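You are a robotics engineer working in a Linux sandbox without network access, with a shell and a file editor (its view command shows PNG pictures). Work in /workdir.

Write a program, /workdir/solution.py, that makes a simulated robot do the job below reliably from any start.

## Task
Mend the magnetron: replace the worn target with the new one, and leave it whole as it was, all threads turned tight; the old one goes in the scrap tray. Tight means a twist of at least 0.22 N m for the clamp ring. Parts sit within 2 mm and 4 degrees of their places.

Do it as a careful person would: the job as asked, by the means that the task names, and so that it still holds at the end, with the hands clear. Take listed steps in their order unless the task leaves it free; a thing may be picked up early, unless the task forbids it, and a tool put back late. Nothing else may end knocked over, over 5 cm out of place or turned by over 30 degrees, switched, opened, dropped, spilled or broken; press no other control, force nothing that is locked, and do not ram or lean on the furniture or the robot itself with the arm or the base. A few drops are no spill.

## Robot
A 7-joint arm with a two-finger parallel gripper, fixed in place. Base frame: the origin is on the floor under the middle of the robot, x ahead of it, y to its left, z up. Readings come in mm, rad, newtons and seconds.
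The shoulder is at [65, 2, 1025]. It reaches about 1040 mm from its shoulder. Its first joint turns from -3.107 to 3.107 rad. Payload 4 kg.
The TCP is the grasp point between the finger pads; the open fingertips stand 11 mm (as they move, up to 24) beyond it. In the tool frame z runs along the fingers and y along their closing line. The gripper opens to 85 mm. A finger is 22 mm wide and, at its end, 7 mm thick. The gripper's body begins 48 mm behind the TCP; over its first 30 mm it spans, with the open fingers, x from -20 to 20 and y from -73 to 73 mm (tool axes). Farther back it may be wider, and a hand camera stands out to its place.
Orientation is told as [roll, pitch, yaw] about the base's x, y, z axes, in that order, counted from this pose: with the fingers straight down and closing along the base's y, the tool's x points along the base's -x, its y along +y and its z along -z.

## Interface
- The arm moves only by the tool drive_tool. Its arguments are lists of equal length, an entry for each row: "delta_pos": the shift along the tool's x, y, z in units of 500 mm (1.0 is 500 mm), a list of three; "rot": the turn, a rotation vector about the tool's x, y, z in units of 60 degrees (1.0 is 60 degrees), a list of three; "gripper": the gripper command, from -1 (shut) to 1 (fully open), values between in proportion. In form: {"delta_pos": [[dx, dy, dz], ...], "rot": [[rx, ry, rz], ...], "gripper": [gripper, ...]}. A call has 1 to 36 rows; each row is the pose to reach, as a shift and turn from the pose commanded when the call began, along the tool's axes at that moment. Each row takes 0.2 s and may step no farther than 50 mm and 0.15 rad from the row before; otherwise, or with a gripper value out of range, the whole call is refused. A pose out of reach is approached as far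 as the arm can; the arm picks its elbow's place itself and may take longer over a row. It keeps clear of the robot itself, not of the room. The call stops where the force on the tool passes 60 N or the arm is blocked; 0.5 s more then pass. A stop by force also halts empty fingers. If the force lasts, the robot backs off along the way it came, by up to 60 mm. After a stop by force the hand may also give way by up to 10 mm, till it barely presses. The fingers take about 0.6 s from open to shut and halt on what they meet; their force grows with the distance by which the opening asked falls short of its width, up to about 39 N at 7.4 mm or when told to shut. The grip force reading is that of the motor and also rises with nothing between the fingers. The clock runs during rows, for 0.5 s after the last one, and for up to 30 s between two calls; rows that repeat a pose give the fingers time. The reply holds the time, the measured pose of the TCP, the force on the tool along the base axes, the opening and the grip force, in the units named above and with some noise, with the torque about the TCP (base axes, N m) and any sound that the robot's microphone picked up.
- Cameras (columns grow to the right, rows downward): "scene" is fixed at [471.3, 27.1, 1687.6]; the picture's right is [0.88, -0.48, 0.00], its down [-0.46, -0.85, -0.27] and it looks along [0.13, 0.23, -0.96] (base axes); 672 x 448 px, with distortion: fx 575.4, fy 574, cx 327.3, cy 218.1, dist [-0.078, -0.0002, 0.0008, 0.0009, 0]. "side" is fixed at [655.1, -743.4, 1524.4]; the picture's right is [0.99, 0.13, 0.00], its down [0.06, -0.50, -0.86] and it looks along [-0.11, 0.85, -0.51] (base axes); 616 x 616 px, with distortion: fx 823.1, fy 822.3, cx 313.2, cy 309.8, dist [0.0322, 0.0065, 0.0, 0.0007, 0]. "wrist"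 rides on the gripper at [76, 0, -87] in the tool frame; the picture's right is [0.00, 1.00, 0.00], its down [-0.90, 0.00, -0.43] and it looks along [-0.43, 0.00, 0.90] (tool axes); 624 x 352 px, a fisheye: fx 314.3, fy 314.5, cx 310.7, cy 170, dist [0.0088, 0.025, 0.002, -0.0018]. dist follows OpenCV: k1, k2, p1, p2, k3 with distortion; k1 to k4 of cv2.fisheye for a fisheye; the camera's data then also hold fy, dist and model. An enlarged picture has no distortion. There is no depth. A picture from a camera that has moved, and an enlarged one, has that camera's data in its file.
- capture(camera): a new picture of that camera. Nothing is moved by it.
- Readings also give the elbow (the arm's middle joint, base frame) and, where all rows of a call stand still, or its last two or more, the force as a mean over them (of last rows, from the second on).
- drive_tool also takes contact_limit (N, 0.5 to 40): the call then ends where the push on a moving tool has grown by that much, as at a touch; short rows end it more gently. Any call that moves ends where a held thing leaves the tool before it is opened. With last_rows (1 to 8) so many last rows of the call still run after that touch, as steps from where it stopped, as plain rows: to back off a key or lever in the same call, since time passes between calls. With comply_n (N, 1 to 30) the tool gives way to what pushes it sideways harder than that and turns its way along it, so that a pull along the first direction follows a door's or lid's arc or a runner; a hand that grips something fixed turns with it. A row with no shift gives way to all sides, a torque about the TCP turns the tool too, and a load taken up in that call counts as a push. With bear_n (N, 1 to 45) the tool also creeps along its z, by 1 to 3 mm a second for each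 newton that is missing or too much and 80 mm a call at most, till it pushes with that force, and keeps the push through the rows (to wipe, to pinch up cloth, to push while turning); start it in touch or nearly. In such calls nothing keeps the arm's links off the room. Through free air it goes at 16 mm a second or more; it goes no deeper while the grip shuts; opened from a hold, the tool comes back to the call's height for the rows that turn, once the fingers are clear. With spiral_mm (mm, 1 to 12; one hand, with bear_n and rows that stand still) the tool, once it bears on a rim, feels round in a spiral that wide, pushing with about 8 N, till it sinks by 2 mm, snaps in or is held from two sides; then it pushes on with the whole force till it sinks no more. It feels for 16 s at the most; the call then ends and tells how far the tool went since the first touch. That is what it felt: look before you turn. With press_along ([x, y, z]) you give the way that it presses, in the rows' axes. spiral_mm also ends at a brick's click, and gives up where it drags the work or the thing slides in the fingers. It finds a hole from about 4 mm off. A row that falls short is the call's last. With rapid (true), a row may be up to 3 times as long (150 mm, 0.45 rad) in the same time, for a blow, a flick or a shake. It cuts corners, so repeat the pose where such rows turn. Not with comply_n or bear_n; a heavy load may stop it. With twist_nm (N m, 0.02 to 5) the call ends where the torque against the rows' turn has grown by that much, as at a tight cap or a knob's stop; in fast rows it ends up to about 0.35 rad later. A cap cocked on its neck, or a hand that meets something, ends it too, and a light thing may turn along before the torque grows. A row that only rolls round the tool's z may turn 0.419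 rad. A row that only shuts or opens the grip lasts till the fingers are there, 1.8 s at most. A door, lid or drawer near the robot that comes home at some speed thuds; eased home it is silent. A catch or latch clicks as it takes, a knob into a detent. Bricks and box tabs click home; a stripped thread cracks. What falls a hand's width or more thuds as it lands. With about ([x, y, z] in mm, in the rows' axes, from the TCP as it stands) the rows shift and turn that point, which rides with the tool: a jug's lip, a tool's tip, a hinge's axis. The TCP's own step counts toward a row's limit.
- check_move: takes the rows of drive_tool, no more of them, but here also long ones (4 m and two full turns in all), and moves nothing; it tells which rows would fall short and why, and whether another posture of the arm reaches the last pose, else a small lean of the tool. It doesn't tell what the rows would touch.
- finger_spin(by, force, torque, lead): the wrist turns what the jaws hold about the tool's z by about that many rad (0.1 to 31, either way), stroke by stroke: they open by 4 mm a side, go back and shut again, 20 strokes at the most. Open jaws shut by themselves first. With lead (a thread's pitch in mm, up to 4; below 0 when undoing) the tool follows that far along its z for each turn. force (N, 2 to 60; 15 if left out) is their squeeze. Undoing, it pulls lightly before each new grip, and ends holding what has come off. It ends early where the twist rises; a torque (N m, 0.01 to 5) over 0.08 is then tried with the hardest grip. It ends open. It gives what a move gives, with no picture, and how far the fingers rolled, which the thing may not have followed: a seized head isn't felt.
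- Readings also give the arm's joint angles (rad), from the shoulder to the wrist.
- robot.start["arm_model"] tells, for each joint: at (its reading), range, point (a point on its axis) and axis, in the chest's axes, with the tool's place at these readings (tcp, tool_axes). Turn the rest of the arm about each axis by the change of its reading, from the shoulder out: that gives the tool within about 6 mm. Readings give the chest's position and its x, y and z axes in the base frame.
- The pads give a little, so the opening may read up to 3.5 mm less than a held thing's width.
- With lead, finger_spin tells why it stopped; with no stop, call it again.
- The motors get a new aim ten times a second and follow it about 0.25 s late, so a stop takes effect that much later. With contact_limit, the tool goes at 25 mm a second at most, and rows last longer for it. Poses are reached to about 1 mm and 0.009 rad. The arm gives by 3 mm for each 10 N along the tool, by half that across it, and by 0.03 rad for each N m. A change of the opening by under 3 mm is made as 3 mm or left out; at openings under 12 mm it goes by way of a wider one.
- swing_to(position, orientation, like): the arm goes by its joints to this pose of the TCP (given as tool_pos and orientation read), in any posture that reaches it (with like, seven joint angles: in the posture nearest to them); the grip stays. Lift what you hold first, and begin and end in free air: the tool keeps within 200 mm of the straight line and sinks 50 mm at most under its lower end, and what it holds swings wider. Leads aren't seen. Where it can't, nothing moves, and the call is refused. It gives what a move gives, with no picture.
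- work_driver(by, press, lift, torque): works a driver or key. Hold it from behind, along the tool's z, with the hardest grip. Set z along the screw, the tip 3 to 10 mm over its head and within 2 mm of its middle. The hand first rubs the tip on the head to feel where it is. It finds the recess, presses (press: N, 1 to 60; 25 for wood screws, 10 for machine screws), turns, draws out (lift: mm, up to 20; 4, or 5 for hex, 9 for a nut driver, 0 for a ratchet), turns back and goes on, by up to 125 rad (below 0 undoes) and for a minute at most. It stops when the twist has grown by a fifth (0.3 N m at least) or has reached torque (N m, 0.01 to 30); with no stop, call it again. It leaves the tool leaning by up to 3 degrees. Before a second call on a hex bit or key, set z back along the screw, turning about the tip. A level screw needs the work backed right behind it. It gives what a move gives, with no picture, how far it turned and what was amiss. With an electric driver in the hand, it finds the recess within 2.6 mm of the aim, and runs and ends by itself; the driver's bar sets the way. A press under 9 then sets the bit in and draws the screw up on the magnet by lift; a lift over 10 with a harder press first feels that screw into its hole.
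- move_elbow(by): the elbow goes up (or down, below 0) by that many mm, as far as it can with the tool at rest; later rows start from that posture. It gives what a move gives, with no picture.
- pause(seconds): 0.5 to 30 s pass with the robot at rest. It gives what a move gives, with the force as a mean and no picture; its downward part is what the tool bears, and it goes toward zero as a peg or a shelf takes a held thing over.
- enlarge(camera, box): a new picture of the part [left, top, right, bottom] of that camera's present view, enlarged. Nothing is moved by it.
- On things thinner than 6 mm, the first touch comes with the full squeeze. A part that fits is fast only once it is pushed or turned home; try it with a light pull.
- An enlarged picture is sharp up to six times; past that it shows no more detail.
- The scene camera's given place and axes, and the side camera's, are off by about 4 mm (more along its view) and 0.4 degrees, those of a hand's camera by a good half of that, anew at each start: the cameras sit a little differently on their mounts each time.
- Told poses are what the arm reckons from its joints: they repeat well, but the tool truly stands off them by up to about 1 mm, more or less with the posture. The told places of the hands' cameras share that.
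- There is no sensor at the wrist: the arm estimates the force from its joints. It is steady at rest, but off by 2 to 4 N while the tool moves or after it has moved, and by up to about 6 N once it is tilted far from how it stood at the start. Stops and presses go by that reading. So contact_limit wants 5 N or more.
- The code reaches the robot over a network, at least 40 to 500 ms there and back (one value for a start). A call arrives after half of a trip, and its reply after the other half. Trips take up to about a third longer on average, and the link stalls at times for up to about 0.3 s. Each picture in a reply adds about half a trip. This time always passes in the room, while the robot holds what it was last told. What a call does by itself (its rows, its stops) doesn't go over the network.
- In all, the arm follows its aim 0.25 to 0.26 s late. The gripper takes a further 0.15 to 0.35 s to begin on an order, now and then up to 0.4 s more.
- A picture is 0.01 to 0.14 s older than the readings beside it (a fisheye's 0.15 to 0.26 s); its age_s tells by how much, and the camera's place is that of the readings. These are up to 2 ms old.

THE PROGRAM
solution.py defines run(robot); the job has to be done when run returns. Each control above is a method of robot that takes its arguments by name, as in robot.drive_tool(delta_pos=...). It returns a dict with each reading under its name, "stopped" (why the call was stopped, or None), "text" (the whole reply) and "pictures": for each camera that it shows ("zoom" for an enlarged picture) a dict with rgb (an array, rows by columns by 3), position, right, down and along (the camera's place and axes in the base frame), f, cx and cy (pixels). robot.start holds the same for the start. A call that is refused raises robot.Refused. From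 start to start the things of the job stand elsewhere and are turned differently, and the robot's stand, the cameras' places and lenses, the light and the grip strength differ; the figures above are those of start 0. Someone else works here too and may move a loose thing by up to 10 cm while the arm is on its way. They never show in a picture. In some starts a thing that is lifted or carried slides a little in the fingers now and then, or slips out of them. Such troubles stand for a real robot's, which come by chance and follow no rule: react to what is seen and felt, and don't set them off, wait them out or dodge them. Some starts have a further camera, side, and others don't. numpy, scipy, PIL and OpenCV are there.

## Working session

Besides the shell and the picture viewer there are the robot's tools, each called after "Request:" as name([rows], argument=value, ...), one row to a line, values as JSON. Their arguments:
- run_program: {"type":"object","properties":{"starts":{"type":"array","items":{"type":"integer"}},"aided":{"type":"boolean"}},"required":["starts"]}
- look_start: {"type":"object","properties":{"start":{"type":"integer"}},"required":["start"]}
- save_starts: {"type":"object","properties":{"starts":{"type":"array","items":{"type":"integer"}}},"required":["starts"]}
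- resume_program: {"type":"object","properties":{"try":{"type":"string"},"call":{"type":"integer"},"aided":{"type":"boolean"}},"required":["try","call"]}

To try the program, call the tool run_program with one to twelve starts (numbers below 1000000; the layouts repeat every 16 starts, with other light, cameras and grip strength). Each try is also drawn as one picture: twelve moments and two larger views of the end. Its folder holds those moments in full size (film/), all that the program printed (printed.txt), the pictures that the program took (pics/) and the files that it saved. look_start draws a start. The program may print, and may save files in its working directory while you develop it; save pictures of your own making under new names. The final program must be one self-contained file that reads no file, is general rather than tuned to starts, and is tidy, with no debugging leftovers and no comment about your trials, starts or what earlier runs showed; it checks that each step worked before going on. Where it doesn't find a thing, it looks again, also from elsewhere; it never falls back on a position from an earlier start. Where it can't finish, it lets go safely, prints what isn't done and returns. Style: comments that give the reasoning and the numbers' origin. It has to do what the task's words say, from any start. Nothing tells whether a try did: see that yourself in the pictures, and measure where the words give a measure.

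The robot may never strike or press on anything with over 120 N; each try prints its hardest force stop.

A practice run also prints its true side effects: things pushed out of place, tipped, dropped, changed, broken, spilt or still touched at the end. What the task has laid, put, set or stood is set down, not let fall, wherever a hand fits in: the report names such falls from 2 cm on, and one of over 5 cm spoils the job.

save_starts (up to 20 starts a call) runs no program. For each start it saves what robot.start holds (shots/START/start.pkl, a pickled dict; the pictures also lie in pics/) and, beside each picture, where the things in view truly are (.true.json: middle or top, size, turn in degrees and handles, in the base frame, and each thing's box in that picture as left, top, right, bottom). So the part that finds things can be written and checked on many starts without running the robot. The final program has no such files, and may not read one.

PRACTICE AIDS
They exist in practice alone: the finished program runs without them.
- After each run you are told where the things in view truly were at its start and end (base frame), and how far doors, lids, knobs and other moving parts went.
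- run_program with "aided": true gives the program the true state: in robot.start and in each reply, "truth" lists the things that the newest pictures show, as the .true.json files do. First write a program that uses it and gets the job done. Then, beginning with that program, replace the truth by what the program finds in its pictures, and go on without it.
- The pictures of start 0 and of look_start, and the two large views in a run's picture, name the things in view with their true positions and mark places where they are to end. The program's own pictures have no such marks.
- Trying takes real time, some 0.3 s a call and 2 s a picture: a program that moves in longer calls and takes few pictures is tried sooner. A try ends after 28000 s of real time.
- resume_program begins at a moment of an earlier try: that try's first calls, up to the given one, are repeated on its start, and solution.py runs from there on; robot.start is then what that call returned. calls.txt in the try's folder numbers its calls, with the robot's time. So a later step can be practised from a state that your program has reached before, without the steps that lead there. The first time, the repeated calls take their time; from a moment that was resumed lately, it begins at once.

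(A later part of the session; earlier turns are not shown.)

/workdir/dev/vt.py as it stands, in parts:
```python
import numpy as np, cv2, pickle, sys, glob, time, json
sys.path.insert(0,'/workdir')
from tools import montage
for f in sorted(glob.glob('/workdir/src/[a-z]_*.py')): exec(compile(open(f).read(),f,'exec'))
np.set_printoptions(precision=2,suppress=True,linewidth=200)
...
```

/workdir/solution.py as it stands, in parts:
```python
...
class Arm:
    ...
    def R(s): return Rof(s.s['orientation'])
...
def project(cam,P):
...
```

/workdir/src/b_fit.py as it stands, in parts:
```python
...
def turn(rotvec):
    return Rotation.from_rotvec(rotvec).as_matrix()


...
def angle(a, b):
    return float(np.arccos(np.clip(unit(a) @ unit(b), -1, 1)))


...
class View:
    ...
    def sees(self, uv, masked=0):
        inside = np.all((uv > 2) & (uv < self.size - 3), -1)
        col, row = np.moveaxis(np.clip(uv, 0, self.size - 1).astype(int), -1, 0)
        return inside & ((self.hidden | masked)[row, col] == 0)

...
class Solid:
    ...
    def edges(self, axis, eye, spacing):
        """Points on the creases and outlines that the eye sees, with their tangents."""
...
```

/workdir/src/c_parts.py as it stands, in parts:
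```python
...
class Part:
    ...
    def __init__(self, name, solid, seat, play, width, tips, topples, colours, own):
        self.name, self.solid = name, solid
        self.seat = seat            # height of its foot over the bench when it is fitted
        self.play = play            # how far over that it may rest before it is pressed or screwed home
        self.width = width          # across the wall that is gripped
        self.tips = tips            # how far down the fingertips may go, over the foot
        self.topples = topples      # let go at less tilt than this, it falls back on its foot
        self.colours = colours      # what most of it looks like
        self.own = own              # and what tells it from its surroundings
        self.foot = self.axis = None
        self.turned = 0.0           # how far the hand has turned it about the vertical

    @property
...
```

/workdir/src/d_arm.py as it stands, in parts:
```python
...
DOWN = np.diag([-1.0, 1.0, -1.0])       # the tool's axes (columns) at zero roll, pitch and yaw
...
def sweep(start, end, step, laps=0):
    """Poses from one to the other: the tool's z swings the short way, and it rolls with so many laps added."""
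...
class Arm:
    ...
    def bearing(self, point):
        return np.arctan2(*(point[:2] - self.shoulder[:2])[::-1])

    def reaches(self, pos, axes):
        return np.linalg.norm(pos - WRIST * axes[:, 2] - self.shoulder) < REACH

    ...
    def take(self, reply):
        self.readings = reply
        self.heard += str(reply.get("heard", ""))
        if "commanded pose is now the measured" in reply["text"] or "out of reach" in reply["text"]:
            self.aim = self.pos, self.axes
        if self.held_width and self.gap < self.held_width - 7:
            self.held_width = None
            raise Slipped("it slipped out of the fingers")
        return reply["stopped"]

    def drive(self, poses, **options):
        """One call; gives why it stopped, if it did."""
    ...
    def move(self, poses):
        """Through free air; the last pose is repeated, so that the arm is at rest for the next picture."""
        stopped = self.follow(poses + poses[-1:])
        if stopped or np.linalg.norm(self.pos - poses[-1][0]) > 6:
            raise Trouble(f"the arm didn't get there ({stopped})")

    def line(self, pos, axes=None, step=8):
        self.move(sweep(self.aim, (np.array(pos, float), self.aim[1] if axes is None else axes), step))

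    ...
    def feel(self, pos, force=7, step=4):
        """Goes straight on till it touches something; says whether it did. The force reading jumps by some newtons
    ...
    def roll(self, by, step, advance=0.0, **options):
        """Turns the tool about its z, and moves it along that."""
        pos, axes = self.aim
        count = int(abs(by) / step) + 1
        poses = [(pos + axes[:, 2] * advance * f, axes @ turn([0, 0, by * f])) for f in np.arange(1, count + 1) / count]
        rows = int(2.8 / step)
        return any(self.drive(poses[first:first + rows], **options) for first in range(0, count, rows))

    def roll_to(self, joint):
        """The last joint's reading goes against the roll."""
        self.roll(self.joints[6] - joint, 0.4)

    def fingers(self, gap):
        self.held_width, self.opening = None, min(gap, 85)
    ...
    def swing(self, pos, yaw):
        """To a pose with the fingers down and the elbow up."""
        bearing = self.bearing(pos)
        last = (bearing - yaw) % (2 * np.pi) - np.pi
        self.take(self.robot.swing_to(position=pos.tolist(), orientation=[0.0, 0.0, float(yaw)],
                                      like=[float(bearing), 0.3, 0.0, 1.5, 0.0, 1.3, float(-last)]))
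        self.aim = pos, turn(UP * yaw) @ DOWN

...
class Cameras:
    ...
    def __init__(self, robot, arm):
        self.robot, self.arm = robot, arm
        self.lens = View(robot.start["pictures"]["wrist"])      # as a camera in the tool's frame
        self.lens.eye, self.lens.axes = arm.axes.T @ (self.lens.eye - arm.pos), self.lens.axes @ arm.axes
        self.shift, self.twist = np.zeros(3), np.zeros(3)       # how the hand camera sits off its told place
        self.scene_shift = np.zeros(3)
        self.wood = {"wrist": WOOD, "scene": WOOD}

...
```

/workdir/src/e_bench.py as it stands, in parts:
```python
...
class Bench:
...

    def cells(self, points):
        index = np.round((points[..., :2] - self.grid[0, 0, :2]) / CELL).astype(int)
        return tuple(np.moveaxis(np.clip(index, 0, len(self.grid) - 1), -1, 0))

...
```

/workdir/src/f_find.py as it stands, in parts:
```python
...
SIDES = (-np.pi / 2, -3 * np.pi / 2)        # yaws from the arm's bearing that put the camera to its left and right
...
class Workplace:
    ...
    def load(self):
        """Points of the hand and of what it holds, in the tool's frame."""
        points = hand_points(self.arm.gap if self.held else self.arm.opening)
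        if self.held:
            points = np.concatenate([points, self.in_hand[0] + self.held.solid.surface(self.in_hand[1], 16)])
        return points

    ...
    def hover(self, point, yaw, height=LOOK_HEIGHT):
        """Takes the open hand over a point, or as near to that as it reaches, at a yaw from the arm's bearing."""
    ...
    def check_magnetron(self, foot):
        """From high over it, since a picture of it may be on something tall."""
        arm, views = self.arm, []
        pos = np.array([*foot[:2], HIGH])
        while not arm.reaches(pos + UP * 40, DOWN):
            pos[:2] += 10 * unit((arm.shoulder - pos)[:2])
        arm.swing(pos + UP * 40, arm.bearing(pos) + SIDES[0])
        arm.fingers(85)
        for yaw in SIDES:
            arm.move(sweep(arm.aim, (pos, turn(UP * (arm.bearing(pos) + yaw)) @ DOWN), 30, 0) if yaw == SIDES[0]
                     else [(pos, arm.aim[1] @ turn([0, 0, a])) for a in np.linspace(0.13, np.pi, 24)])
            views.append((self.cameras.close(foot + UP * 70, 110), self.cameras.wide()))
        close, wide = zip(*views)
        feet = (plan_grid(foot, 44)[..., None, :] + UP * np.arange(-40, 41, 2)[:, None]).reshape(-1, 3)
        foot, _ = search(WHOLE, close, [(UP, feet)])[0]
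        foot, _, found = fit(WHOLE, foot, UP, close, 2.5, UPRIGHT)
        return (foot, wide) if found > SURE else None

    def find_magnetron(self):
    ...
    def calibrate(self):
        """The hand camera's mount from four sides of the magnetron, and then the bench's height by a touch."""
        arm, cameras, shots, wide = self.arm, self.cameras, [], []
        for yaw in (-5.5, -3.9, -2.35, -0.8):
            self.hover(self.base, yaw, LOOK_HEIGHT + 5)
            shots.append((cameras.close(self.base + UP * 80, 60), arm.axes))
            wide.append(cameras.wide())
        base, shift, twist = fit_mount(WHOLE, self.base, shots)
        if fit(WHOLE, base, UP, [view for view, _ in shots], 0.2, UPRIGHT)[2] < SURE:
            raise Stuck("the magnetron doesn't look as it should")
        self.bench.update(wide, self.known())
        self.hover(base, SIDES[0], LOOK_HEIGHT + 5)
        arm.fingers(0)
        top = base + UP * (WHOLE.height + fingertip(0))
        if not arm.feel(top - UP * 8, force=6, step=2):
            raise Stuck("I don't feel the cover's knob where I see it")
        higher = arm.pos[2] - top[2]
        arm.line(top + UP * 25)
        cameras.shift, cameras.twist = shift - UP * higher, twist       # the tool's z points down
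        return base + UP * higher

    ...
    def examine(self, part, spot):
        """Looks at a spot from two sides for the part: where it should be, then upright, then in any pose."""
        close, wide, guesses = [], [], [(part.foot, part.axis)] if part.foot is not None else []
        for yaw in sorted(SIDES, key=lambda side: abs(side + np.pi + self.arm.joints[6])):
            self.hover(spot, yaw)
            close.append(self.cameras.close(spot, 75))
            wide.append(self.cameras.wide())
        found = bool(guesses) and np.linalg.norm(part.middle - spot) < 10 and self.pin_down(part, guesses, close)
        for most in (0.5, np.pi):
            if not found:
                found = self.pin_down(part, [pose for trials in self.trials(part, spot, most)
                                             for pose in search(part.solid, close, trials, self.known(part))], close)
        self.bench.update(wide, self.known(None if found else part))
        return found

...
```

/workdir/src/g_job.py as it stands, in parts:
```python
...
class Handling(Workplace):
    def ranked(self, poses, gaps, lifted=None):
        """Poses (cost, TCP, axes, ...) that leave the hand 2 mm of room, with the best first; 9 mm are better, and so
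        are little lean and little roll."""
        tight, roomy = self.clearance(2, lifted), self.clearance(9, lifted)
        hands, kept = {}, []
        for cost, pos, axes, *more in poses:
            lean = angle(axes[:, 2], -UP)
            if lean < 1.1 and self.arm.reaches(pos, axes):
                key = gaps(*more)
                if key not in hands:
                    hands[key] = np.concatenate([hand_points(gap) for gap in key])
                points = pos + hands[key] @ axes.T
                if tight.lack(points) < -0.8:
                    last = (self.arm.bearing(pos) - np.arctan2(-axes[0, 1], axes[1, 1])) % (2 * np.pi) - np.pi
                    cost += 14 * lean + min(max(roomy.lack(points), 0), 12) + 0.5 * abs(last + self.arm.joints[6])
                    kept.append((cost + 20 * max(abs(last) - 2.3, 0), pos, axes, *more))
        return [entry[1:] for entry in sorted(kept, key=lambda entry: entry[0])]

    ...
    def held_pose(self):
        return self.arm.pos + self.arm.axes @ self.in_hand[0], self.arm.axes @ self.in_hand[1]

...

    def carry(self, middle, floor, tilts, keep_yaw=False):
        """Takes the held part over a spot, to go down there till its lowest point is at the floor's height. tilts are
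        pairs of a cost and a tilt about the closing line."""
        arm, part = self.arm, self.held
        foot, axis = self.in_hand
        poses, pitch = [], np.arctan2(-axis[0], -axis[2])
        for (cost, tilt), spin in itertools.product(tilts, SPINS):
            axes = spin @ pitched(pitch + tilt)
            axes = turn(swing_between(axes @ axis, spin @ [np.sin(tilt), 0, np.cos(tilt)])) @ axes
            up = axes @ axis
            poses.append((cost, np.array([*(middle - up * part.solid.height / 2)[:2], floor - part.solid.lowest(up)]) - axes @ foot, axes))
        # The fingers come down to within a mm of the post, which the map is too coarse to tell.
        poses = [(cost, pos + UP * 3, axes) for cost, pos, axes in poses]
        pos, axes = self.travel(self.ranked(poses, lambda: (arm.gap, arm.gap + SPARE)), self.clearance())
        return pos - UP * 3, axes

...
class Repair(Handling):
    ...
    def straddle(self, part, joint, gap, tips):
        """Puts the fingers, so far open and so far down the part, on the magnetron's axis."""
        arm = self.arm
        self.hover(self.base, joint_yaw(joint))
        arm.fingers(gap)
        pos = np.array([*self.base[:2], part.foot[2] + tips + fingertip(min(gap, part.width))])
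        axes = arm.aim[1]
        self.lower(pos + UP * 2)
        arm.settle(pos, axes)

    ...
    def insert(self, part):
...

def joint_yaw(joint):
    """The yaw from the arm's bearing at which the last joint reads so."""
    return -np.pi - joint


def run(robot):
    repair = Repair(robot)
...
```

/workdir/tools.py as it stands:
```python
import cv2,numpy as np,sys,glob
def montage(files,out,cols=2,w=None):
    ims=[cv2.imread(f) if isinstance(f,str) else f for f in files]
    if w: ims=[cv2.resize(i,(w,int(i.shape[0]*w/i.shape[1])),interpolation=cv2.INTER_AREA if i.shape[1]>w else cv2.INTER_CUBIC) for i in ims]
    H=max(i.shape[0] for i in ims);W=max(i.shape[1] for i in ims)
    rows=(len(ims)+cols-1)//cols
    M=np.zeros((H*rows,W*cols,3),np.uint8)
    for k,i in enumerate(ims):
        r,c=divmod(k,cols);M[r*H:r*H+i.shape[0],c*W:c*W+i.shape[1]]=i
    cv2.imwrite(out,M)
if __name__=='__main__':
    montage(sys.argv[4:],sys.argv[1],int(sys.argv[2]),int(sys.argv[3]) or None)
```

```bash
cd /workdir && df -h . | tail -1 && python3 - <<'E'
import re
def sub(f,a,b,n=1):
    s=open(f).read(); assert s.count(a)>=1,(f,a); open(f,'w').write(s.replace(a,b) if n==0 else s.replace(a,b,n))
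sub('src/c_parts.py',"""        self.turned = 0.0           # how far the hand has turned it about the vertical
""","""        self.put = False            # the hand has set it down, rather than lost it
        self.fast = False           # it has been pressed or screwed home
""")
sub('src/e_bench.py',"""    def cells(self""","""    def move_to(self, base):
        \"\"\"The magnetron's place has been measured better.\"\"\"
        self.base, self.grid[..., 2] = base, base[2]
        self.out = np.linalg.norm(self.grid - base, axis=-1)

    def cells(self""")
sub('src/d_arm.py',"""        self.scene_shift = np.zeros(3)
""","""        self.scene_eye = np.array(robot.start["pictures"]["scene"]["position"])
        self.scene_shift = np.zeros(3)
""")
sub('src/d_arm.py',"""        bearing = self.bearing(pos)
        last = (bearing - yaw) % (2 * np.pi) - np.pi
        self.take(self.robot.swing_to(position=pos.tolist(), orientation=[0.0, 0.0, float(yaw)],
                                      like=[float(bearing), 0.3, 0.0, 1.5, 0.0, 1.3, float(-last)]))
""","""        like = [float(self.bearing(pos)), 0.3, 0.0, 1.5, 0.0, 1.3, float(self.last_joint(pos, yaw))]
        self.take(self.robot.swing_to(position=pos.tolist(), orientation=[0.0, 0.0, float(yaw)], like=like))
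""")
sub('src/d_arm.py',"""    def reaches(self""","""    def last_joint(self, pos, yaw):
        \"\"\"Its reading with the fingers down and the elbow up: zero where the camera is on the far side.\"\"\"
        return (yaw - self.bearing(pos)) % (2 * np.pi) - np.pi

    def reaches(self""")
sub('src/d_arm.py',"""if self.held_width and self.gap < self.held_width - 7:""","""if self.held_width and (self.gap < self.held_width - 7 or "left the tool" in reply["text"]):""")
sub('src/g_job.py',"""last = (self.arm.bearing(pos) - np.arctan2(-axes[0, 1], axes[1, 1])) % (2 * np.pi) - np.pi""","""last = self.arm.last_joint(pos, np.arctan2(-axes[0, 1], axes[1, 1]))""")
sub('src/g_job.py',"""abs(last + self.arm.joints[6])""","""abs(last - self.arm.joints[6])""")
sub('src/g_job.py',"""self.hover(self.base, joint_yaw(joint))""","""self.hover(self.base, joint - np.pi)""")
sub('src/g_job.py','''def joint_yaw(joint):
    """The yaw from the arm's bearing at which the last joint reads so."""
    return -np.pi - joint


''','')
sub('src/g_job.py',", keep_yaw=False","")
sub('src/f_find.py',"abs(side + np.pi + self.arm.joints[6])","abs(side + np.pi - self.arm.joints[6])")
sub('src/f_find.py',"""        for yaw in SIDES:
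            arm.move(sweep(arm.aim, (pos, turn(UP * (arm.bearing(pos) + yaw)) @ DOWN), 30, 0) if yaw == SIDES[0]
                     else [(pos, arm.aim[1] @ turn([0, 0, a])) for a in np.linspace(0.13, np.pi, 24)])
""","""        arm.line(pos, step=20)
        for yaw in SIDES:
            arm.roll_to(yaw + np.pi)
""")
sub('src/d_arm.py',"""        self.roll(self.joints[6] - joint, 0.4)
""","""        self.roll(self.joints[6] - joint, 0.4)
        self.drive([self.aim])
""")
E
cat > dev/hooks.py <<'E'


# ===== dev hooks =====
import pickle as _pk, sys as _sys, time as _time, traceback as _tb
np.set_printoptions(precision=2, suppress=True, linewidth=250)
_LOG, _REC, _TRUTH = [], [], {}
def _log(*a):
    _LOG.append(' '.join(str(x) for x in a))
def _chain():
    f, names = _sys._getframe(2), []
    while f:
        n = f.f_code.co_name
        if n == 'run': break
        if n not in ('drive', 'follow', '<lambda>', '<genexpr>', '_run', 'persist', 'wrapped', 'call', 'move'): names.append(n)
        f = f.f_back
    return '>'.join(names[::-1][-4:])
def _note(r):
    for t in r.get('truth', []) or []:
        if 'carton' not in t['name']: _TRUTH[t['name']] = t
class _Spy:
    def __init__(s, robot):
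        s._r, s.start, s.Refused, s.n = robot, robot.start, robot.Refused, 0
        s.rec('start', {}, robot.start); _note(robot.start)
    def rec(s, name, kw, r):
        c = dict(r)
        c['pictures'] = {k: dict(v, rgb=cv2.imencode('.png', v['rgb'])[1]) for k, v in r.get('pictures', {}).items()}
        _REC.append((name, kw, c))
    def __getattr__(s, name):
        def call(**kw):
            try: r = getattr(s._r, name)(**kw)
            except s.Refused as e:
                _REC.append((name, kw, str(e))); _log('REFUSED', name, _chain(), e); raise
            s.n += 1; s.rec(name, kw, r); _note(r)
            if 'tool_pos' in r and name not in ('capture', 'enlarge'):
                opt = {k: v for k, v in kw.items() if k in ('contact_limit', 'bear_n', 'spiral_mm', 'twist_nm')}
                extra = [l[:150] for l in r['text'].split('\n') if not l.startswith(('clock', 'tool_pos', 'orientation', 'force', 'torque', 'finger_', 'elbow', 'chest', 'joint angles', 'joints allow'))]
                j = r['joint angles']
                _log(s.n, f"t{r['clock']:.0f}", _chain(), len(kw.get('rot', [])) or name, *opt.values(), r['tool_pos'], np.round(r['orientation'], 2).tolist(),
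                     'F', r['force'], 'Tz', r['torque'][2], 'g', r['finger_gap'], f"j3 {j[2]:.1f} j7 {j[6]:.1f}", *extra)
            else: _log(s.n, name, kw.get('camera'), _chain())
            return r
        return call
def _vs(part, foot, axis):
    t = _TRUTH.get(part.name)
    if not t or foot is None: return ''
    return f"err {foot + axis * part.solid.height / 2 - t['centre']} tilt {np.degrees(angle(axis, UP)):.1f} true {t['tilt']}"
def _wrap(cls, name, after):
    old = getattr(cls, name)
    def wrapped(self, *a, **k):
        t0 = _time.process_time(); out = old(self, *a, **k); after(self, out, _time.process_time() - t0, *a); return out
    setattr(cls, name, wrapped)
_wrap(Workplace, 'judge', lambda s, o, t, p, f, a, found, v: _log(f'     fit {p.name} found {found:.2f} sure {o:.2f}', f, a))
_wrap(Workplace, 'pin_down', lambda s, o, t, p, *a: _log('  ## PIN', p.name, o, f'{t:.1f}s', *((p.foot, _vs(p, p.foot, p.axis)) if o else ())))
_wrap(Workplace, 'survey', lambda s, o, t: _log('  ## SURVEY', s.base, s.cameras.shift, s.cameras.twist * 1000, s.cameras.scene_shift, s.cameras.wood, 'tray', s.bench.tray, _TRUTH.get('scrap tray'), _TRUTH.get('shield', {}).get('centre')))
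_wrap(Workplace, 'sightings', lambda s, o, t, p, n: _log('  ## SIGHT', p.name, np.array(o[:6])[:, :2].tolist() if o else o, _TRUTH.get(p.name, {}).get('centre')))
_wrap(Handling, 'look_in_hand', lambda s, o, t: _log('  ## HAND', s.held.name, f'{t:.1f}s', *s.in_hand, _vs(s.held, *s.held_pose())))
_run, _print = run, print
def print(*a, **k):
    _log('>>>', *a); _print(*a, **k)
def run(robot):
    try: _run(_Spy(robot))
    except Exception:
        print(_tb.format_exc()[-1400:])
    finally:
        if not getattr(robot, 'replay', False):
            open('log.txt', 'w').write('\n'.join(_LOG) + '\n'); _pk.dump(_REC, open('rec.pkl', 'wb')); _print(' ' * 1600)
E
cat > build.sh <<'E'
#!/bin/bash
# build.sh [dev]
cd /workdir; cat src/[a-z]_*.py > solution.py
[ "$1" = dev ] && cat dev/hooks.py >> solution.py
python3 -c "
import ast;ast.parse(open('solution.py').read())" && wc -l solution.py
E
cat > dev/rp.py <<'E'
"""replay: from rp import *; g=replay('runs/016_start0', upto=None, src=False, patch=fn)"""
import pickle, cv2, glob, sys, numpy as np
sys.path.insert(0,'/workdir')
from tools import montage
class Refused(Exception): pass
class End(BaseException): pass
class Robot:
    Refused=Refused; replay=True
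    def __init__(s,run,upto=None):
        s.R=pickle.load(open(run+'/rec.pkl','rb')); s.i=0; s.upto=upto or 10**9; s.start=s.dec(s.R[0][2])
    def dec(s,r):
        r=dict(r); r['pictures']={k:dict(v,rgb=cv2.imdecode(v['rgb'],1)) for k,v in r['pictures'].items()}; return r
    def __getattr__(s,name):
        def call(**kw):
            s.i+=1
            if s.i>=len(s.R) or s.i>s.upto: raise End('end')
            n,k,r=s.R[s.i]
            if n!=name: raise End(f'mismatch at {s.i}: {n} vs {name}')
            if isinstance(r,str): raise Refused(r)
            return s.dec(r)
        return call
def replay(run,upto=None,src=False,patch=None):
    g={}
    if src:
        for f in sorted(glob.glob('/workdir/src/[a-z]_*.py'))+['/workdir/dev/hooks.py']: exec(compile(open(f).read(),f,'exec'),g)
    else: exec(compile(open(run+'/solution.py').read(),run+'/solution.py','exec'),g)
    g['_print']=lambda *a,**k:None
    old=g['Repair'].__init__
    def init(s,r): g['W']=s; old(s,r)
    g['Repair'].__init__=init
    if patch: patch(g)
    try: g['run'](Robot(run,upto))
    except End as e:
        g['END']=e; print(e); tb=e.__traceback__; g['FR']={}
        while tb: g['FR'][tb.tb_frame.f_code.co_name]=tb.tb_frame.f_locals; tb=tb.tb_next
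    return g
def overlay(view,solid,foot,axis,img=None,col=(0,255,0),sp=1.5):
    img=view.rgb[:,:,::-1].copy() if img is None else img
    p,t=solid.edges(np.array(axis,float),view.eye-foot,sp); uv=view.project(foot+p)
    for u in uv[view.sees(uv)]: cv2.circle(img,(int(u[0]*16),int(u[1]*16)),14,col,-1,cv2.LINE_AA,4)
    return img
def pic(run,i):
    r=pickle.load(open(run+'/rec.pkl','rb'))[i][2]
    return cv2.imdecode(list(r['pictures'].values())[0]['rgb'],1)[:,:,::-1].copy()
def tile(imgs,out,cols=3,w=500):
    imgs=[cv2.resize(i,(w,int(i.shape[0]*w/i.shape[1])),interpolation=cv2.INTER_AREA) for i in imgs]; h=max(i.shape[0] for i in imgs)
    M=np.zeros((h*((len(imgs)+cols-1)//cols),w*cols,3),np.uint8)
    for k,i in enumerate(imgs): M[k//cols*h:k//cols*h+i.shape[0],k%cols*w:k%cols*w+w]=i
    cv2.imwrite(out,M)
E
chmod +x build.sh && ./build.sh dev
```

```text
/dev/vda        252G  1.9G   80G   3% /
1573 solution.py
```

Request:
run_program(starts=[0], aided=true)

```text
start 0: the program ran to its end; ended at 44 s after 28 calls; force stops 0; side effects: none; picture: runs/016_start0/film.png
truly, at the start (base frame, mm): new target middle [576.0, 332.0, 747.0], turned 24.0 degrees; shield middle [523.0, 269.0, 808.0], turned -45.0 degrees; dust cover middle [523.0, 269.0, 842.0], turned -45.0 degrees; scrap tray top [693.0, 198.0, 744.0], turned -45.0 degrees
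truly, at the end (base frame, mm): new target middle [576.0, 332.0, 747.0], turned 24.0 degrees; shield middle [523.0, 269.0, 808.0], turned -45.0 degrees; dust cover middle [523.0, 269.0, 842.0], turned -45.0 degrees; scrap tray top [693.0, 198.0, 744.0], turned -45.0 degrees; white specimen carton left front ear middle [112.0, 453.0, 741.0], turned to -0.0 degrees (shut 90.0, open 0.0); white specimen carton left side middle [36.0, 529.0, 741.0], turned to -0.0 degrees (shut 90.0, open 0.0); white specimen carton inner wall middle [224.0, 490.0, 741.0], turned to 0.0 degrees (shut 90.0, open 0.0); white specimen carton wall top middle [205.0, 509.0, 741.0], turned to 0.0 degrees (shut 90.0, open 0.0); white specimen carton front wall middle [185.0, 529.0, 741.0], turned to -0.0 degrees (shut 90.0, open 0.0)
truly, parts that move: white specimen carton inner wall turns from 90 (shut) to 0 (open) degrees: 0 at the start, 0 to 0 on the way, 0 at the end; white specimen carton left front ear turns from 90 (shut) to 0 (open) degrees: -0 at the start, -0 to -0 on the way, -0 at the end; white specimen carton left side turns from 90 (shut) to 0 (open) degrees: -0 at the start, -0 to -0 on the way, -0 at the end; white specimen carton wall top turns from 90 (shut) to 0 (open) degrees: 0 at the start, 0 to 0 on the way, 0 at the end; white specimen carton front wall turns from 90 (shut) to 0 (open) degrees: -0 at the start, -0 to -0 on the way, -0 at the end
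I have to stop, as I can't find the magnetron. Not done: find the magnetron; find the new target; take the dust cover off; take the shield off; unscrew the clamp ring; put the worn target in the scrap tray; fit the new target; screw the clamp ring tight; press the shield on; press the dust cover on
```

```bash
cd /workdir && cut -c1-200 runs/016_start0/log.txt; cat > tmp/d1.py <<'E'
import sys; sys.path.insert(0,'dev')
from rp import *
ims=[]
def patch(g):
    old=g['search']
    def search(solid,views,trials,*a,**k):
        o=old(solid,views,trials,*a,**k); print(o[:2])
        f=g['fit'](solid,*o[0],views,2.5,g['UPRIGHT']); print(f)
        for v in views: ims.append(overlay(v,solid,f[0],f[1]))
        return o
    g['search']=search
g=replay('runs/016_start0',src=True,patch=patch)
if ims: tile(ims[:4],'tmp/o.png',2,500)
E
python3 tmp/d1.py
```

```text
cut: runs/016_start0/log.txt: No such file or directory
Traceback (most recent call last):
  File "/workdir/tmp/d1.py", line 12, in <module>
    g=replay('runs/016_start0',src=True,patch=patch)
  File "/workdir/dev/rp.py", line 32, in replay
    try: g['run'](Robot(run,upto))
                  ~~~~~^^^^^^^^^^
  File "/workdir/dev/rp.py", line 10, in __init__
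    s.R=pickle.load(open(run+'/rec.pkl','rb')); s.i=0; s.upto=upto or 10**9; s.start=s.dec(s.R[0][2])
                    ~~~~^^^^^^^^^^^^^^^^^^^^^
FileNotFoundError: [Errno 2] No such file or directory: 'runs/016_start0/rec.pkl'
```

```bash
cd /workdir && sed -i "s/if not getattr(robot, 'replay', False):/if getattr(robot, 'replay', False) is not True:/" dev/hooks.py && ./build.sh dev
```

```text
1573 solution.py
```

Request:
run_program(starts=[0], aided=true)

```text
start 0: the program ran to its end; ended at 65 s after 40 calls; force stops 0; side effects: none; picture: runs/017_start0/film.png
truly, at the start (base frame, mm): new target middle [576.0, 332.0, 747.0], turned 24.0 degrees; shield middle [523.0, 269.0, 808.0], turned -45.0 degrees; dust cover middle [523.0, 269.0, 842.0], turned -45.0 degrees; scrap tray top [693.0, 198.0, 744.0], turned -45.0 degrees
truly, at the end (base frame, mm): new target middle [576.0, 332.0, 747.0], turned 24.0 degrees; shield middle [523.0, 269.0, 808.0], turned -45.0 degrees; dust cover middle [523.0, 269.0, 842.0], turned -45.0 degrees; scrap tray top [693.0, 198.0, 744.0], turned -45.0 degrees; white specimen carton left front ear middle [112.0, 453.0, 741.0], turned to -0.0 degrees (shut 90.0, open 0.0); white specimen carton left side middle [36.0, 529.0, 741.0], turned to -0.0 degrees (shut 90.0, open 0.0); white specimen carton inner wall middle [224.0, 490.0, 741.0], turned to 0.0 degrees (shut 90.0, open 0.0); white specimen carton wall top middle [205.0, 509.0, 741.0], turned to 0.0 degrees (shut 90.0, open 0.0); white specimen carton front wall middle [185.0, 529.0, 741.0], turned to -0.0 degrees (shut 90.0, open 0.0)
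truly, parts that move: white specimen carton inner wall turns from 90 (shut) to 0 (open) degrees: 0 at the start, 0 to 0 on the way, 0 at the end; white specimen carton left front ear turns from 90 (shut) to 0 (open) degrees: -0 at the start, -0 to -0 on the way, -0 at the end; white specimen carton left side turns from 90 (shut) to 0 (open) degrees: -0 at the start, -0 to -0 on the way, -0 at the end; white specimen carton wall top turns from 90 (shut) to 0 (open) degrees: 0 at the start, 0 to 0 on the way, 0 at the end; white specimen carton front wall turns from 90 (shut) to 0 (open) degrees: -0 at the start, -0 to -0 on the way, -0 at the end
I have to stop, as I can't find the magnetron. Not done: find the magnetron; find the new target; take the dust cover off; take the shield off; unscrew the clamp ring; put the worn target in the scrap tray; fit the new target; screw the clamp ring tight; press the shield on; press the dust cover on
```

```bash
cd /workdir && cut -c1-200 runs/017_start0/log.txt; sed -i s/016_/017_/ tmp/d1.py; python3 tmp/d1.py
```

```text
1 capture scene survey>find_magnetron>scene
2 t4 survey>find_magnetron>check_magnetron>swing swing_to [520.3, 261.8, 1084.9] [0.0, 0.0, -1.05] F [1.1, -0.2, 0.1] Tz 0.07 g 85.2 j3 0.3 j7 1.7
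3 t5 survey>find_magnetron>check_magnetron>fingers 1 [520.0, 261.9, 1085.2] [0.0, 0.0, -1.05] F [1.3, -0.2, 0.2] Tz 0.08 g 85.2 j3 0.3 j7 1.7 mean force: [1.24, -0.23, 0.1]
4 t7 survey>find_magnetron>check_magnetron>line 4 [520.1, 262.1, 1045.4] [0.0, 0.0, -1.05] F [2.7, -1.2, 1.3] Tz -0.01 g 85.2 j3 0.3 j7 1.7
5 t7 find_magnetron>check_magnetron>roll_to>roll 1 [520.0, 262.1, 1044.6] [0.0, 0.0, -1.16] F [2.1, -1.3, 1.8] Tz 0.03 g 85.2 j3 0.3 j7 1.6
6 t8 survey>find_magnetron>check_magnetron>roll_to 1 [520.1, 262.1, 1045.1] [0.0, 0.0, -1.16] F [1.9, -1.4, 2.1] Tz 0.11 g 85.2 j3 0.3 j7 1.6 mean force: [1.83, -1.33, 2.09]
7 enlarge wrist survey>find_magnetron>check_magnetron>close
8 capture wrist survey>find_magnetron>check_magnetron>wide
9 t12 find_magnetron>check_magnetron>roll_to>roll 6 [519.9, 262.0, 1044.9] [-0.0, -0.0, 2.76] F [1.4, -0.7, -1.9] Tz 0.02 g 85.2 j3 1.1 j7 -0.5
10 t13 find_magnetron>check_magnetron>roll_to>roll 2 [520.3, 262.2, 1045.3] [-0.0, 0.0, 1.97] F [-1.1, -1.8, 1.4] Tz -0.06 g 85.2 j3 1.3 j7 -1.2
11 t14 survey>find_magnetron>check_magnetron>roll_to 1 [520.3, 262.2, 1045.6] [-0.0, 0.0, 1.97] F [-1.4, -1.7, 1.5] Tz -0.05 g 85.2 j3 1.3 j7 -1.2 mean force: [-1.39, -1.77, 1.39]
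12 enlarge wrist survey>find_magnetron>check_magnetron>close
13 capture wrist survey>find_magnetron>check_magnetron>wide
14 t23 survey>find_magnetron>swing swing_to [309.7, -167.3, 1090.1] [-0.0, 0.0, -2.16] F [0.2, 0.1, -0.3] Tz -0.03 g 85.2 j3 -0.0 j7 1.6
15 capture wrist survey>find_magnetron>wide
16 capture scene survey>find_magnetron>scene
17 t28 survey>find_magnetron>swing swing_to [267.0, 217.1, 1090.1] [-0.0, -0.0, -0.76] F [1.5, -1.8, 0.8] Tz 0.07 g 85.2 j3 -0.2 j7 1.6
18 capture wrist survey>find_magnetron>wide
19 capture scene survey>find_magnetron>scene
20 t32 survey>find_magnetron>check_magnetron>swing swing_to [557.1, 343.7, 1084.5] [-0.0, 0.0, -0.96] F [-1.4, -0.1, 0.2] Tz 0.03 g 85.2 j3 0.0 j7 1.6
21 t33 survey>find_magnetron>check_magnetron>fingers 1 [556.9, 343.8, 1085.0] [0.0, 0.0, -0.96] F [-1.6, -0.1, 0.3] Tz 0.04 g 85.2 j3 0.0 j7 1.6 mean force: [-1.48, -0.05, 0.37]
22 t35 survey>find_magnetron>check_magnetron>line 4 [557.1, 344.4, 1044.7] [0.0, 0.0, -0.96] F [2.0, -1.1, -0.4] Tz 0.06 g 85.2 j3 0.0 j7 1.6
23 t35 find_magnetron>check_magnetron>roll_to>roll 1 [557.1, 344.4, 1044.7] [0.0, 0.0, -0.98] F [1.9, -1.3, -0.2] Tz 0.01 g 85.2 j3 0.0 j7 1.6
24 t36 survey>find_magnetron>check_magnetron>roll_to 1 [557.1, 344.3, 1044.7] [0.0, 0.0, -0.98] F [1.9, -1.4, -0.2] Tz 0.03 g 85.2 j3 0.0 j7 1.6 mean force: [1.85, -1.32, -0.15]
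25 enlarge wrist survey>find_magnetron>check_magnetron>close
26 capture wrist survey>find_magnetron>check_magnetron>wide
27 t40 find_magnetron>check_magnetron>roll_to>roll 6 [556.6, 345.2, 1044.6] [-0.0, 0.0, 2.94] F [0.4, 0.7, 1.0] Tz 0.01 g 85.2 j3 0.5 j7 -0.6
28 t41 find_magnetron>check_magnetron>roll_to>roll 2 [556.7, 344.0, 1044.7] [0.0, 0.0, 2.15] F [0.2, -0.2, 0.4] Tz 0.03 g 85.2 j3 0.7 j7 -1.4
29 t42 survey>find_magnetron>check_magnetron>roll_to 1 [556.5, 344.4, 1045.3] [0.0, 0.0, 2.16] F [0.1, -0.4, 0.1] Tz -0.07 g 85.2 j3 0.7 j7 -1.4 mean force: [0.18, -0.31, 0.18]
30 enlarge wrist survey>find_magnetron>check_magnetron>close
31 capture wrist survey>find_magnetron>check_magnetron>wide
32 t52 survey>find_magnetron>swing swing_to [358.7, 32.7, 1089.5] [0.0, 0.0, -1.46] F [1.9, -0.9, -0.1] Tz 0.03 g 85.2 j3 0.1 j7 1.6
33 capture wrist survey>find_magnetron>wide
34 capture scene survey>find_magnetron>scene
35 t57 survey>find_magnetron>swing swing_to [142.8, -288.3, 1089.6] [0.0, 0.0, -2.86] F [1.6, -0.7, -1.1] Tz -0.02 g 85.2 j3 0.2 j7 1.6
36 capture wrist survey>find_magnetron>wide
37 capture scene survey>find_magnetron>scene
38 t65 survey>find_magnetron>swing swing_to [78.7, 299.4, 1090.3] [-0.0, 0.0, -0.06] F [3.2, -2.0, 1.2] Tz 0.01 g 85.2 j3 -0.3 j7 1.6
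39 capture wrist survey>find_magnetron>wide
40 capture scene survey>find_magnetron>scene
>>> I have to stop, as I can't find the magnetron. Not done: find the magnetron; find the new target; take the dust cover off; take the shield off; unscrew the clamp ring; put the worn target in the s
[(array([522.1 , 268.02, 754.  ]), array([0., 0., 1.])), (array([520.1 , 274.02, 780.  ]), array([0., 0., 1.]))]
(array([521.99, 267.93, 750.53]), array([0., 0., 1.]), 0.2538038012971652)
[(array([652.1 , 414.02, 780.  ]), array([0., 0., 1.])), (array([654.1 , 402.02, 752.  ]), array([0., 0., 1.]))]
(array([648.29, 416.49, 776.23]), array([-0., -0.,  1.]), 0.11749631945507283)
```

```bash
cd /workdir && cat > tmp/d1.py <<'E'
import sys; sys.path.insert(0,'dev')
from rp import *
ims=[]
def patch(g):
    old=g['search']
    def search(solid,views,trials,*a,**k):
        o=old(solid,views,trials,*a,**k); print(o[:2])
        for v in views:
            f=g['fit'](solid,*o[0],[v],2.5,g['UPRIGHT']); print(f)
            ims.append(overlay(v,solid,f[0],f[1]))
        return o
    g['search']=search
g=replay('runs/017_start0',src=True,patch=patch)
if ims: tile(ims[:2],'tmp/o.png',2,500)
R=pickle.load(open('runs/017_start0/rec.pkl','rb'))
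for i in (2,6,9,10,24,27,28): print(R[i][2]['joint angles'],R[i][2]['elbow'])
E
python3 tmp/d1.py
```

```text
[(array([522.1 , 268.02, 754.  ]), array([0., 0., 1.])), (array([520.1 , 274.02, 780.  ]), array([0., 0., 1.]))]
(array([523.82, 265.96, 742.36]), array([0., 0., 1.]), 0.7510696517936667)
(array([520.58, 270.55, 742.66]), array([ 0., -0.,  1.]), 0.7185170845515522)
[(array([652.1 , 414.02, 780.  ]), array([0., 0., 1.])), (array([654.1 , 402.02, 752.  ]), array([0., 0., 1.]))]
(array([652.54, 415.74, 770.94]), array([-0.,  0.,  1.]), 0.11725164037647831)
(array([646.77, 414.26, 780.43]), array([ 0., -0.,  1.]), 0.13822554611972024)
[0.658, 0.539, 0.288, 1.016, -0.148, 1.604, 1.676] [235.9, 129.0, 1385.0]
[0.672, 0.545, 0.295, 1.138, -0.154, 1.48, 1.578] [235.0, 131.9, 1384.1]
[1.037, 0.696, 1.107, 1.157, -0.614, 1.616, -0.459] [207.0, 231.9, 1343.9]
[1.091, 0.771, 1.302, 1.159, -0.742, 1.684, -1.169] [205.9, 258.9, 1322.0]
[0.616, 0.764, 0.044, 0.724, -0.035, 1.655, 1.569] [300.9, 164.0, 1328.0]
[0.791, 0.784, 0.543, 0.742, -0.379, 1.684, -0.628] [274.8, 208.0, 1321.0]
[0.848, 0.808, 0.731, 0.745, -0.508, 1.714, -1.36] [268.1, 226.0, 1312.0]
```

View /workdir/tmp/o.png

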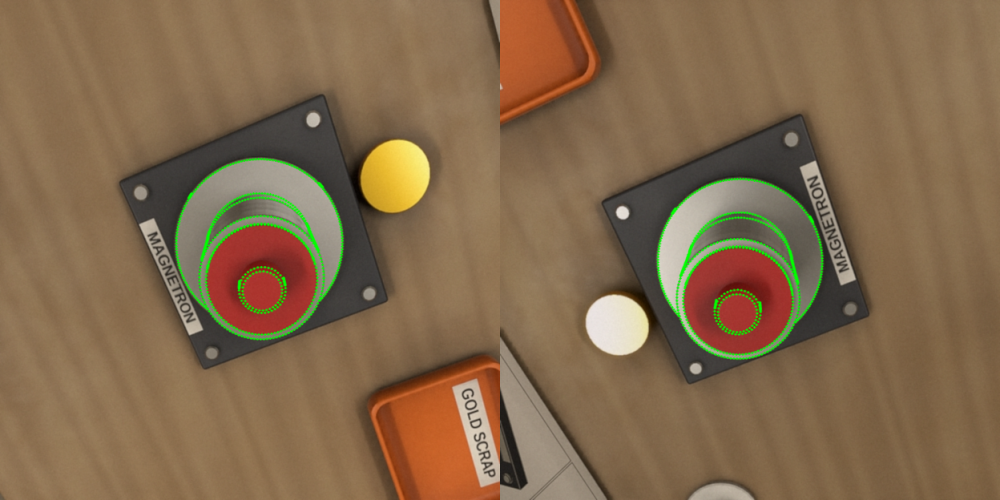

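```bash
cd /workdir && cat > dev/ed.py <<'E'
def sub(f,a,b,n=1):
    f='/workdir/'+f if '/' in f else [x for x in __import__('glob').glob('/workdir/src/'+f+'_*.py')][0]
    s=open(f).read(); assert s.count(a)>=1,(f,a); assert n==0 or s.count(a)==1,('many',f,a); open(f,'w').write(s.replace(a,b))
E
python3 - <<'E'
import sys; sys.path.insert(0,'dev')
from ed import sub
sub('f',"""        foot, _, found = fit(WHOLE, foot, UP, close, 2.5, UPRIGHT)
        return (foot, wide) if found > SURE else None
""","""        # Till the mount is known the views disagree by some mm, to opposite sides; so each is fitted by itself.
        feet, _, found = zip(*[fit(WHOLE, foot, UP, [view], 2.5, UPRIGHT) for view in close])
        return (np.mean(feet, 0), wide) if min(found) > SURE else None
""")
sub('f',"arm.feel(top - UP * 8, force=6, step=2)","arm.feel(top - UP * 12, force=6, step=2)")
sub('dev/hooks.py','''f"j3 {j[2]:.1f} j7 {j[6]:.1f}"''','''f"j3 {j[2]:.1f} j7 {j[6]:.1f} e{r['elbow'][2]:.0f}"''')
sub('dev/hooks.py',"'joint angles', 'joints allow'","'joint angles', 'joints allow', 'mean force'")
sub('dev/hooks.py',"names[::-1][-4:]","names[::-1][-3:]")
E
./build.sh dev
```

```text
1574 solution.py
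```

Request:
run_program(starts=[0], aided=true)

```text
start 0: the program ran to its end; ended at 551 s after 362 calls; force stops 0; side effects: none; picture: runs/018_start0/film.png
truly, at the start (base frame, mm): new target middle [576.0, 332.0, 747.0], turned 24.0 degrees; shield middle [523.0, 269.0, 808.0], turned -45.0 degrees; dust cover middle [523.0, 269.0, 842.0], turned -45.0 degrees; scrap tray top [693.0, 198.0, 744.0], turned -45.0 degrees
truly, at the end (base frame, mm): new target middle [624.0, 360.0, 747.0], turned -120.0 degrees; clamp ring middle [582.0, 156.0, 751.0], turned 18.0 degrees; shield middle [435.0, 183.0, 767.0], turned -42.0 degrees; dust cover middle [436.0, 356.0, 752.0], turned -19.0 degrees; worn target middle [691.0, 199.0, 751.0], turned -103.0 degrees; scrap tray top [693.0, 198.0, 744.0], turned -45.0 degrees; magnetron leaflet middle [713.0, 436.0, 873.0], turned -42.0 degrees; scrap tray middle [693.0, 198.0, 750.0], turned -45.0 degrees; white specimen carton inner wall middle [224.0, 490.0, 741.0], turned to 0.0 degrees (shut 90.0, open 0.0)
truly, parts that move: white specimen carton inner wall turns from 90 (shut) to 0 (open) degrees: 0 at the start, 0 to 0 on the way, 0 at the end; white specimen carton wall top turns from 90 (shut) to 0 (open) degrees: 0 at the start, 0 to 0 on the way, 0 at the end; white specimen carton right front ear turns from 90 (shut) to 0 (open) degrees: -0 at the start, -0 to -0 on the way, -0 at the end; white specimen carton front wall turns from 90 (shut) to 0 (open) degrees: -0 at the start, -0 to -0 on the way, -0 at the end; white specimen carton left front ear turns from 90 (shut) to 0 (open) degrees: -0 at the start, -0 to -0 on the way, -0 at the end; white specimen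 carton left side turns from 90 (shut) to 0 (open) degrees: -0 at the start, -0 to -0 on the way, -0 at the end; white specimen carton right side turns from 90 (shut) to 0 (open) degrees: -0 at the start, -0 to -0 on the way, -0 at the end
done: find the magnetron
done: find the new target
done: take the dust cover off
done: take the shield off
done: unscrew the clamp ring
done: put the worn target in the scrap tray
new target: it slipped out of the fingers
new target: the arm finds no way there
new target: the arm finds no way there
new target: the arm finds no way there
new target: the arm finds no way there
new target: the arm finds no way there
new target: the arm finds no way there
new target: the arm finds no way there
I have to stop, as the new target isn't where it should be. Not done: fit the new target; screw the clamp ring tight; press the shield on; press the dust cover on
```

```bash
cd /workdir && wc -l runs/018_start0/log.txt; grep -E "##|>>>|REFUSED" runs/018_start0/log.txt | cut -c1-420 | head -60
```

```text
558 runs/018_start0/log.txt
  ## SURVEY [522.25 268.36 739.76] [ 1.71 -0.96  2.75] [-1.92  2.45  0.52] [ 0.06  3.98 -0.  ] {'wrist': array([ 0.2 , -0.31], dtype=float32), 'scene': array([ 0.18, -0.31], dtype=float32)} tray (array([692.24, 196.29, 746.58]), np.float64(2.356194490192345)) {'name': 'scrap tray', 'top': [693.0, 198.0, 744.0], 'size': [100.0, 76.0], 'yaw': -45.0} [523.0, 269.0, 808.0]
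>>> done: find the magnetron
  ## SIGHT new target [[574.2385814786976, 328.28907863907443], [646.2385814786976, 206.28907863907443], [700.2385814786976, 152.28907863907443], [554.2385814786976, 264.28907863907443], [586.2385814786976, -79.71092136092557]] [576.0, 332.0, 747.0]
  ## PIN new target True 0.5s [575.14 331.46 740.28] err [-0.82 -0.79  0.28] tilt 2.1 true 0
>>> done: find the new target
  ## PIN dust cover True 0.1s [521.97 268.38 829.33] err [-1.01 -0.6  -0.67] tilt 0.1 true 0
  ## PIN dust cover True 0.0s [522.02 268.49 829.33] err [-0.96 -0.49 -0.67] tilt 0.1 true 0
  ## HAND dust cover 0.1s [-0.29  0.63 35.62] [ 0.01  0.01 -1.  ] err [-0.91 -0.41 -0.32] tilt 0.1 true 0
  ## PIN dust cover True 0.1s [435.66 355.31 740.7 ] err [-0.36 -0.66  0.7 ] tilt 0.2 true 0
>>> done: take the dust cover off
  ## PIN shield True 0.1s [522.38 267.82 778.95] err [-0.89 -0.99 -0.56] tilt 0.7 true 0
  ## PIN shield True 0.1s [522.48 267.62 778.94] err [-0.79 -1.21 -0.56] tilt 0.7 true 0
  ## HAND shield 0.1s [-0.79  0.82 46.47] [ 0.02 -0.01 -1.  ] err [-0.78 -0.04 -0.88] tilt 1.1 true 1
  ## PIN shield True 0.2s [434.36 181.82 739.61] err [-0.74 -1.    0.11] tilt 0.4 true 0
>>> done: take the shield off
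  ## PIN clamp ring True 0.1s [522.17 268.38 803.69] err [-0.82 -0.6   0.09] tilt 0.1 true 0
  ## HAND clamp ring 0.2s [-0.54 -0.62 24.93] [-0. -0. -1.] err [-0.6  -0.74 -0.23] tilt 0.3 true 0
  ## PIN clamp ring True 0.2s [581.07 155.54 739.37] err [-0.97 -0.41 -0.23] tilt 0.3 true 0
>>> done: unscrew the clamp ring
  ## PIN worn target True 0.1s [522.17 267.93 808.95] err [-0.83 -1.06 -1.05] tilt 0.1 true 0
  ## PIN worn target True 0.0s [522.23 267.85 808.96] err [-0.77 -1.14 -1.04] tilt 0.2 true 0
  ## HAND worn target 0.1s [-8.07 -0.69 30.52] [ 0.01 -0.   -1.  ] err [-1.3  -0.29 -0.43] tilt 0.3 true 0
  ## PIN worn target True 0.1s [689.7  197.57 744.22] err [-1.27 -1.35  0.22] tilt 0.7 true 0
>>> done: put the worn target in the scrap tray
  ## PIN new target True 0.1s [575.43 331.54 740.83] err [-0.63 -0.83  0.82] tilt 3.1 true 0
  ## PIN new target True 0.0s [576.   332.34 740.83] err [-0.06 -0.02  0.82] tilt 3.0 true 0
>>> new target: it slipped out of the fingers
  ## PIN new target False 0.0s
  ## PIN new target False 1.6s
  ## PIN new target False 1.7s
  ## SIGHT new target [[656.2385814786976, 214.28907863907443], [522.2385814786976, 306.28907863907443], [624.2385814786976, 360.28907863907443], [696.2385814786976, 158.28907863907443], [576.2385814786976, 334.28907863907443], [718.2385814786976, 226.28907863907443]] [624.0, 360.0, 747.0]
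  ## PIN new target False 0.4s
  ## PIN new target False 0.4s
  ## PIN new target False 1.5s
  ## PIN new target False 1.7s
  ## PIN new target False 0.3s
  ## PIN new target True 0.3s [623.58 359.4  753.05] err [-0.4  -0.57 -0.95] tilt 179.7 true 180
>>> new target: the arm finds no way there
  ## PIN new target True 0.1s [623.32 359.96 753.21] err [-0.45 -0.46 -0.77] tilt 176.1 true 180
>>> new target: the arm finds no way there
  ## PIN new target True 0.1s [623.23 360.07 753.37] err [-0.53 -0.34 -0.62] tilt 176.1 true 180
>>> new target: the arm finds no way there
  ## PIN new target True 0.1s [623.09 360.49 753.14] err [-0.73  0.08 -0.85] tilt 176.3 true 180
>>> new target: the arm finds no way there
  ## PIN new target True 0.1s [623.43 360.5  753.  ] err [-0.5   0.03 -0.99] tilt 176.2 true 180
>>> new target: the arm finds no way there
  ## PIN new target True 0.1s [622.89 360.04 752.71] err [-0.79 -0.24 -1.28] tilt 176.5 true 180
>>> new target: the arm finds no way there
  ## PIN new target True 0.1s [623.06 360.29 753.17] err [-0.73 -0.08 -0.82] tilt 176.5 true 180
>>> new target: the arm finds no way there
>>> I have to stop, as the new target isn't where it should be. Not done: fit the new target; screw the clamp ring tight; press the shield on; press the dust cover on
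```

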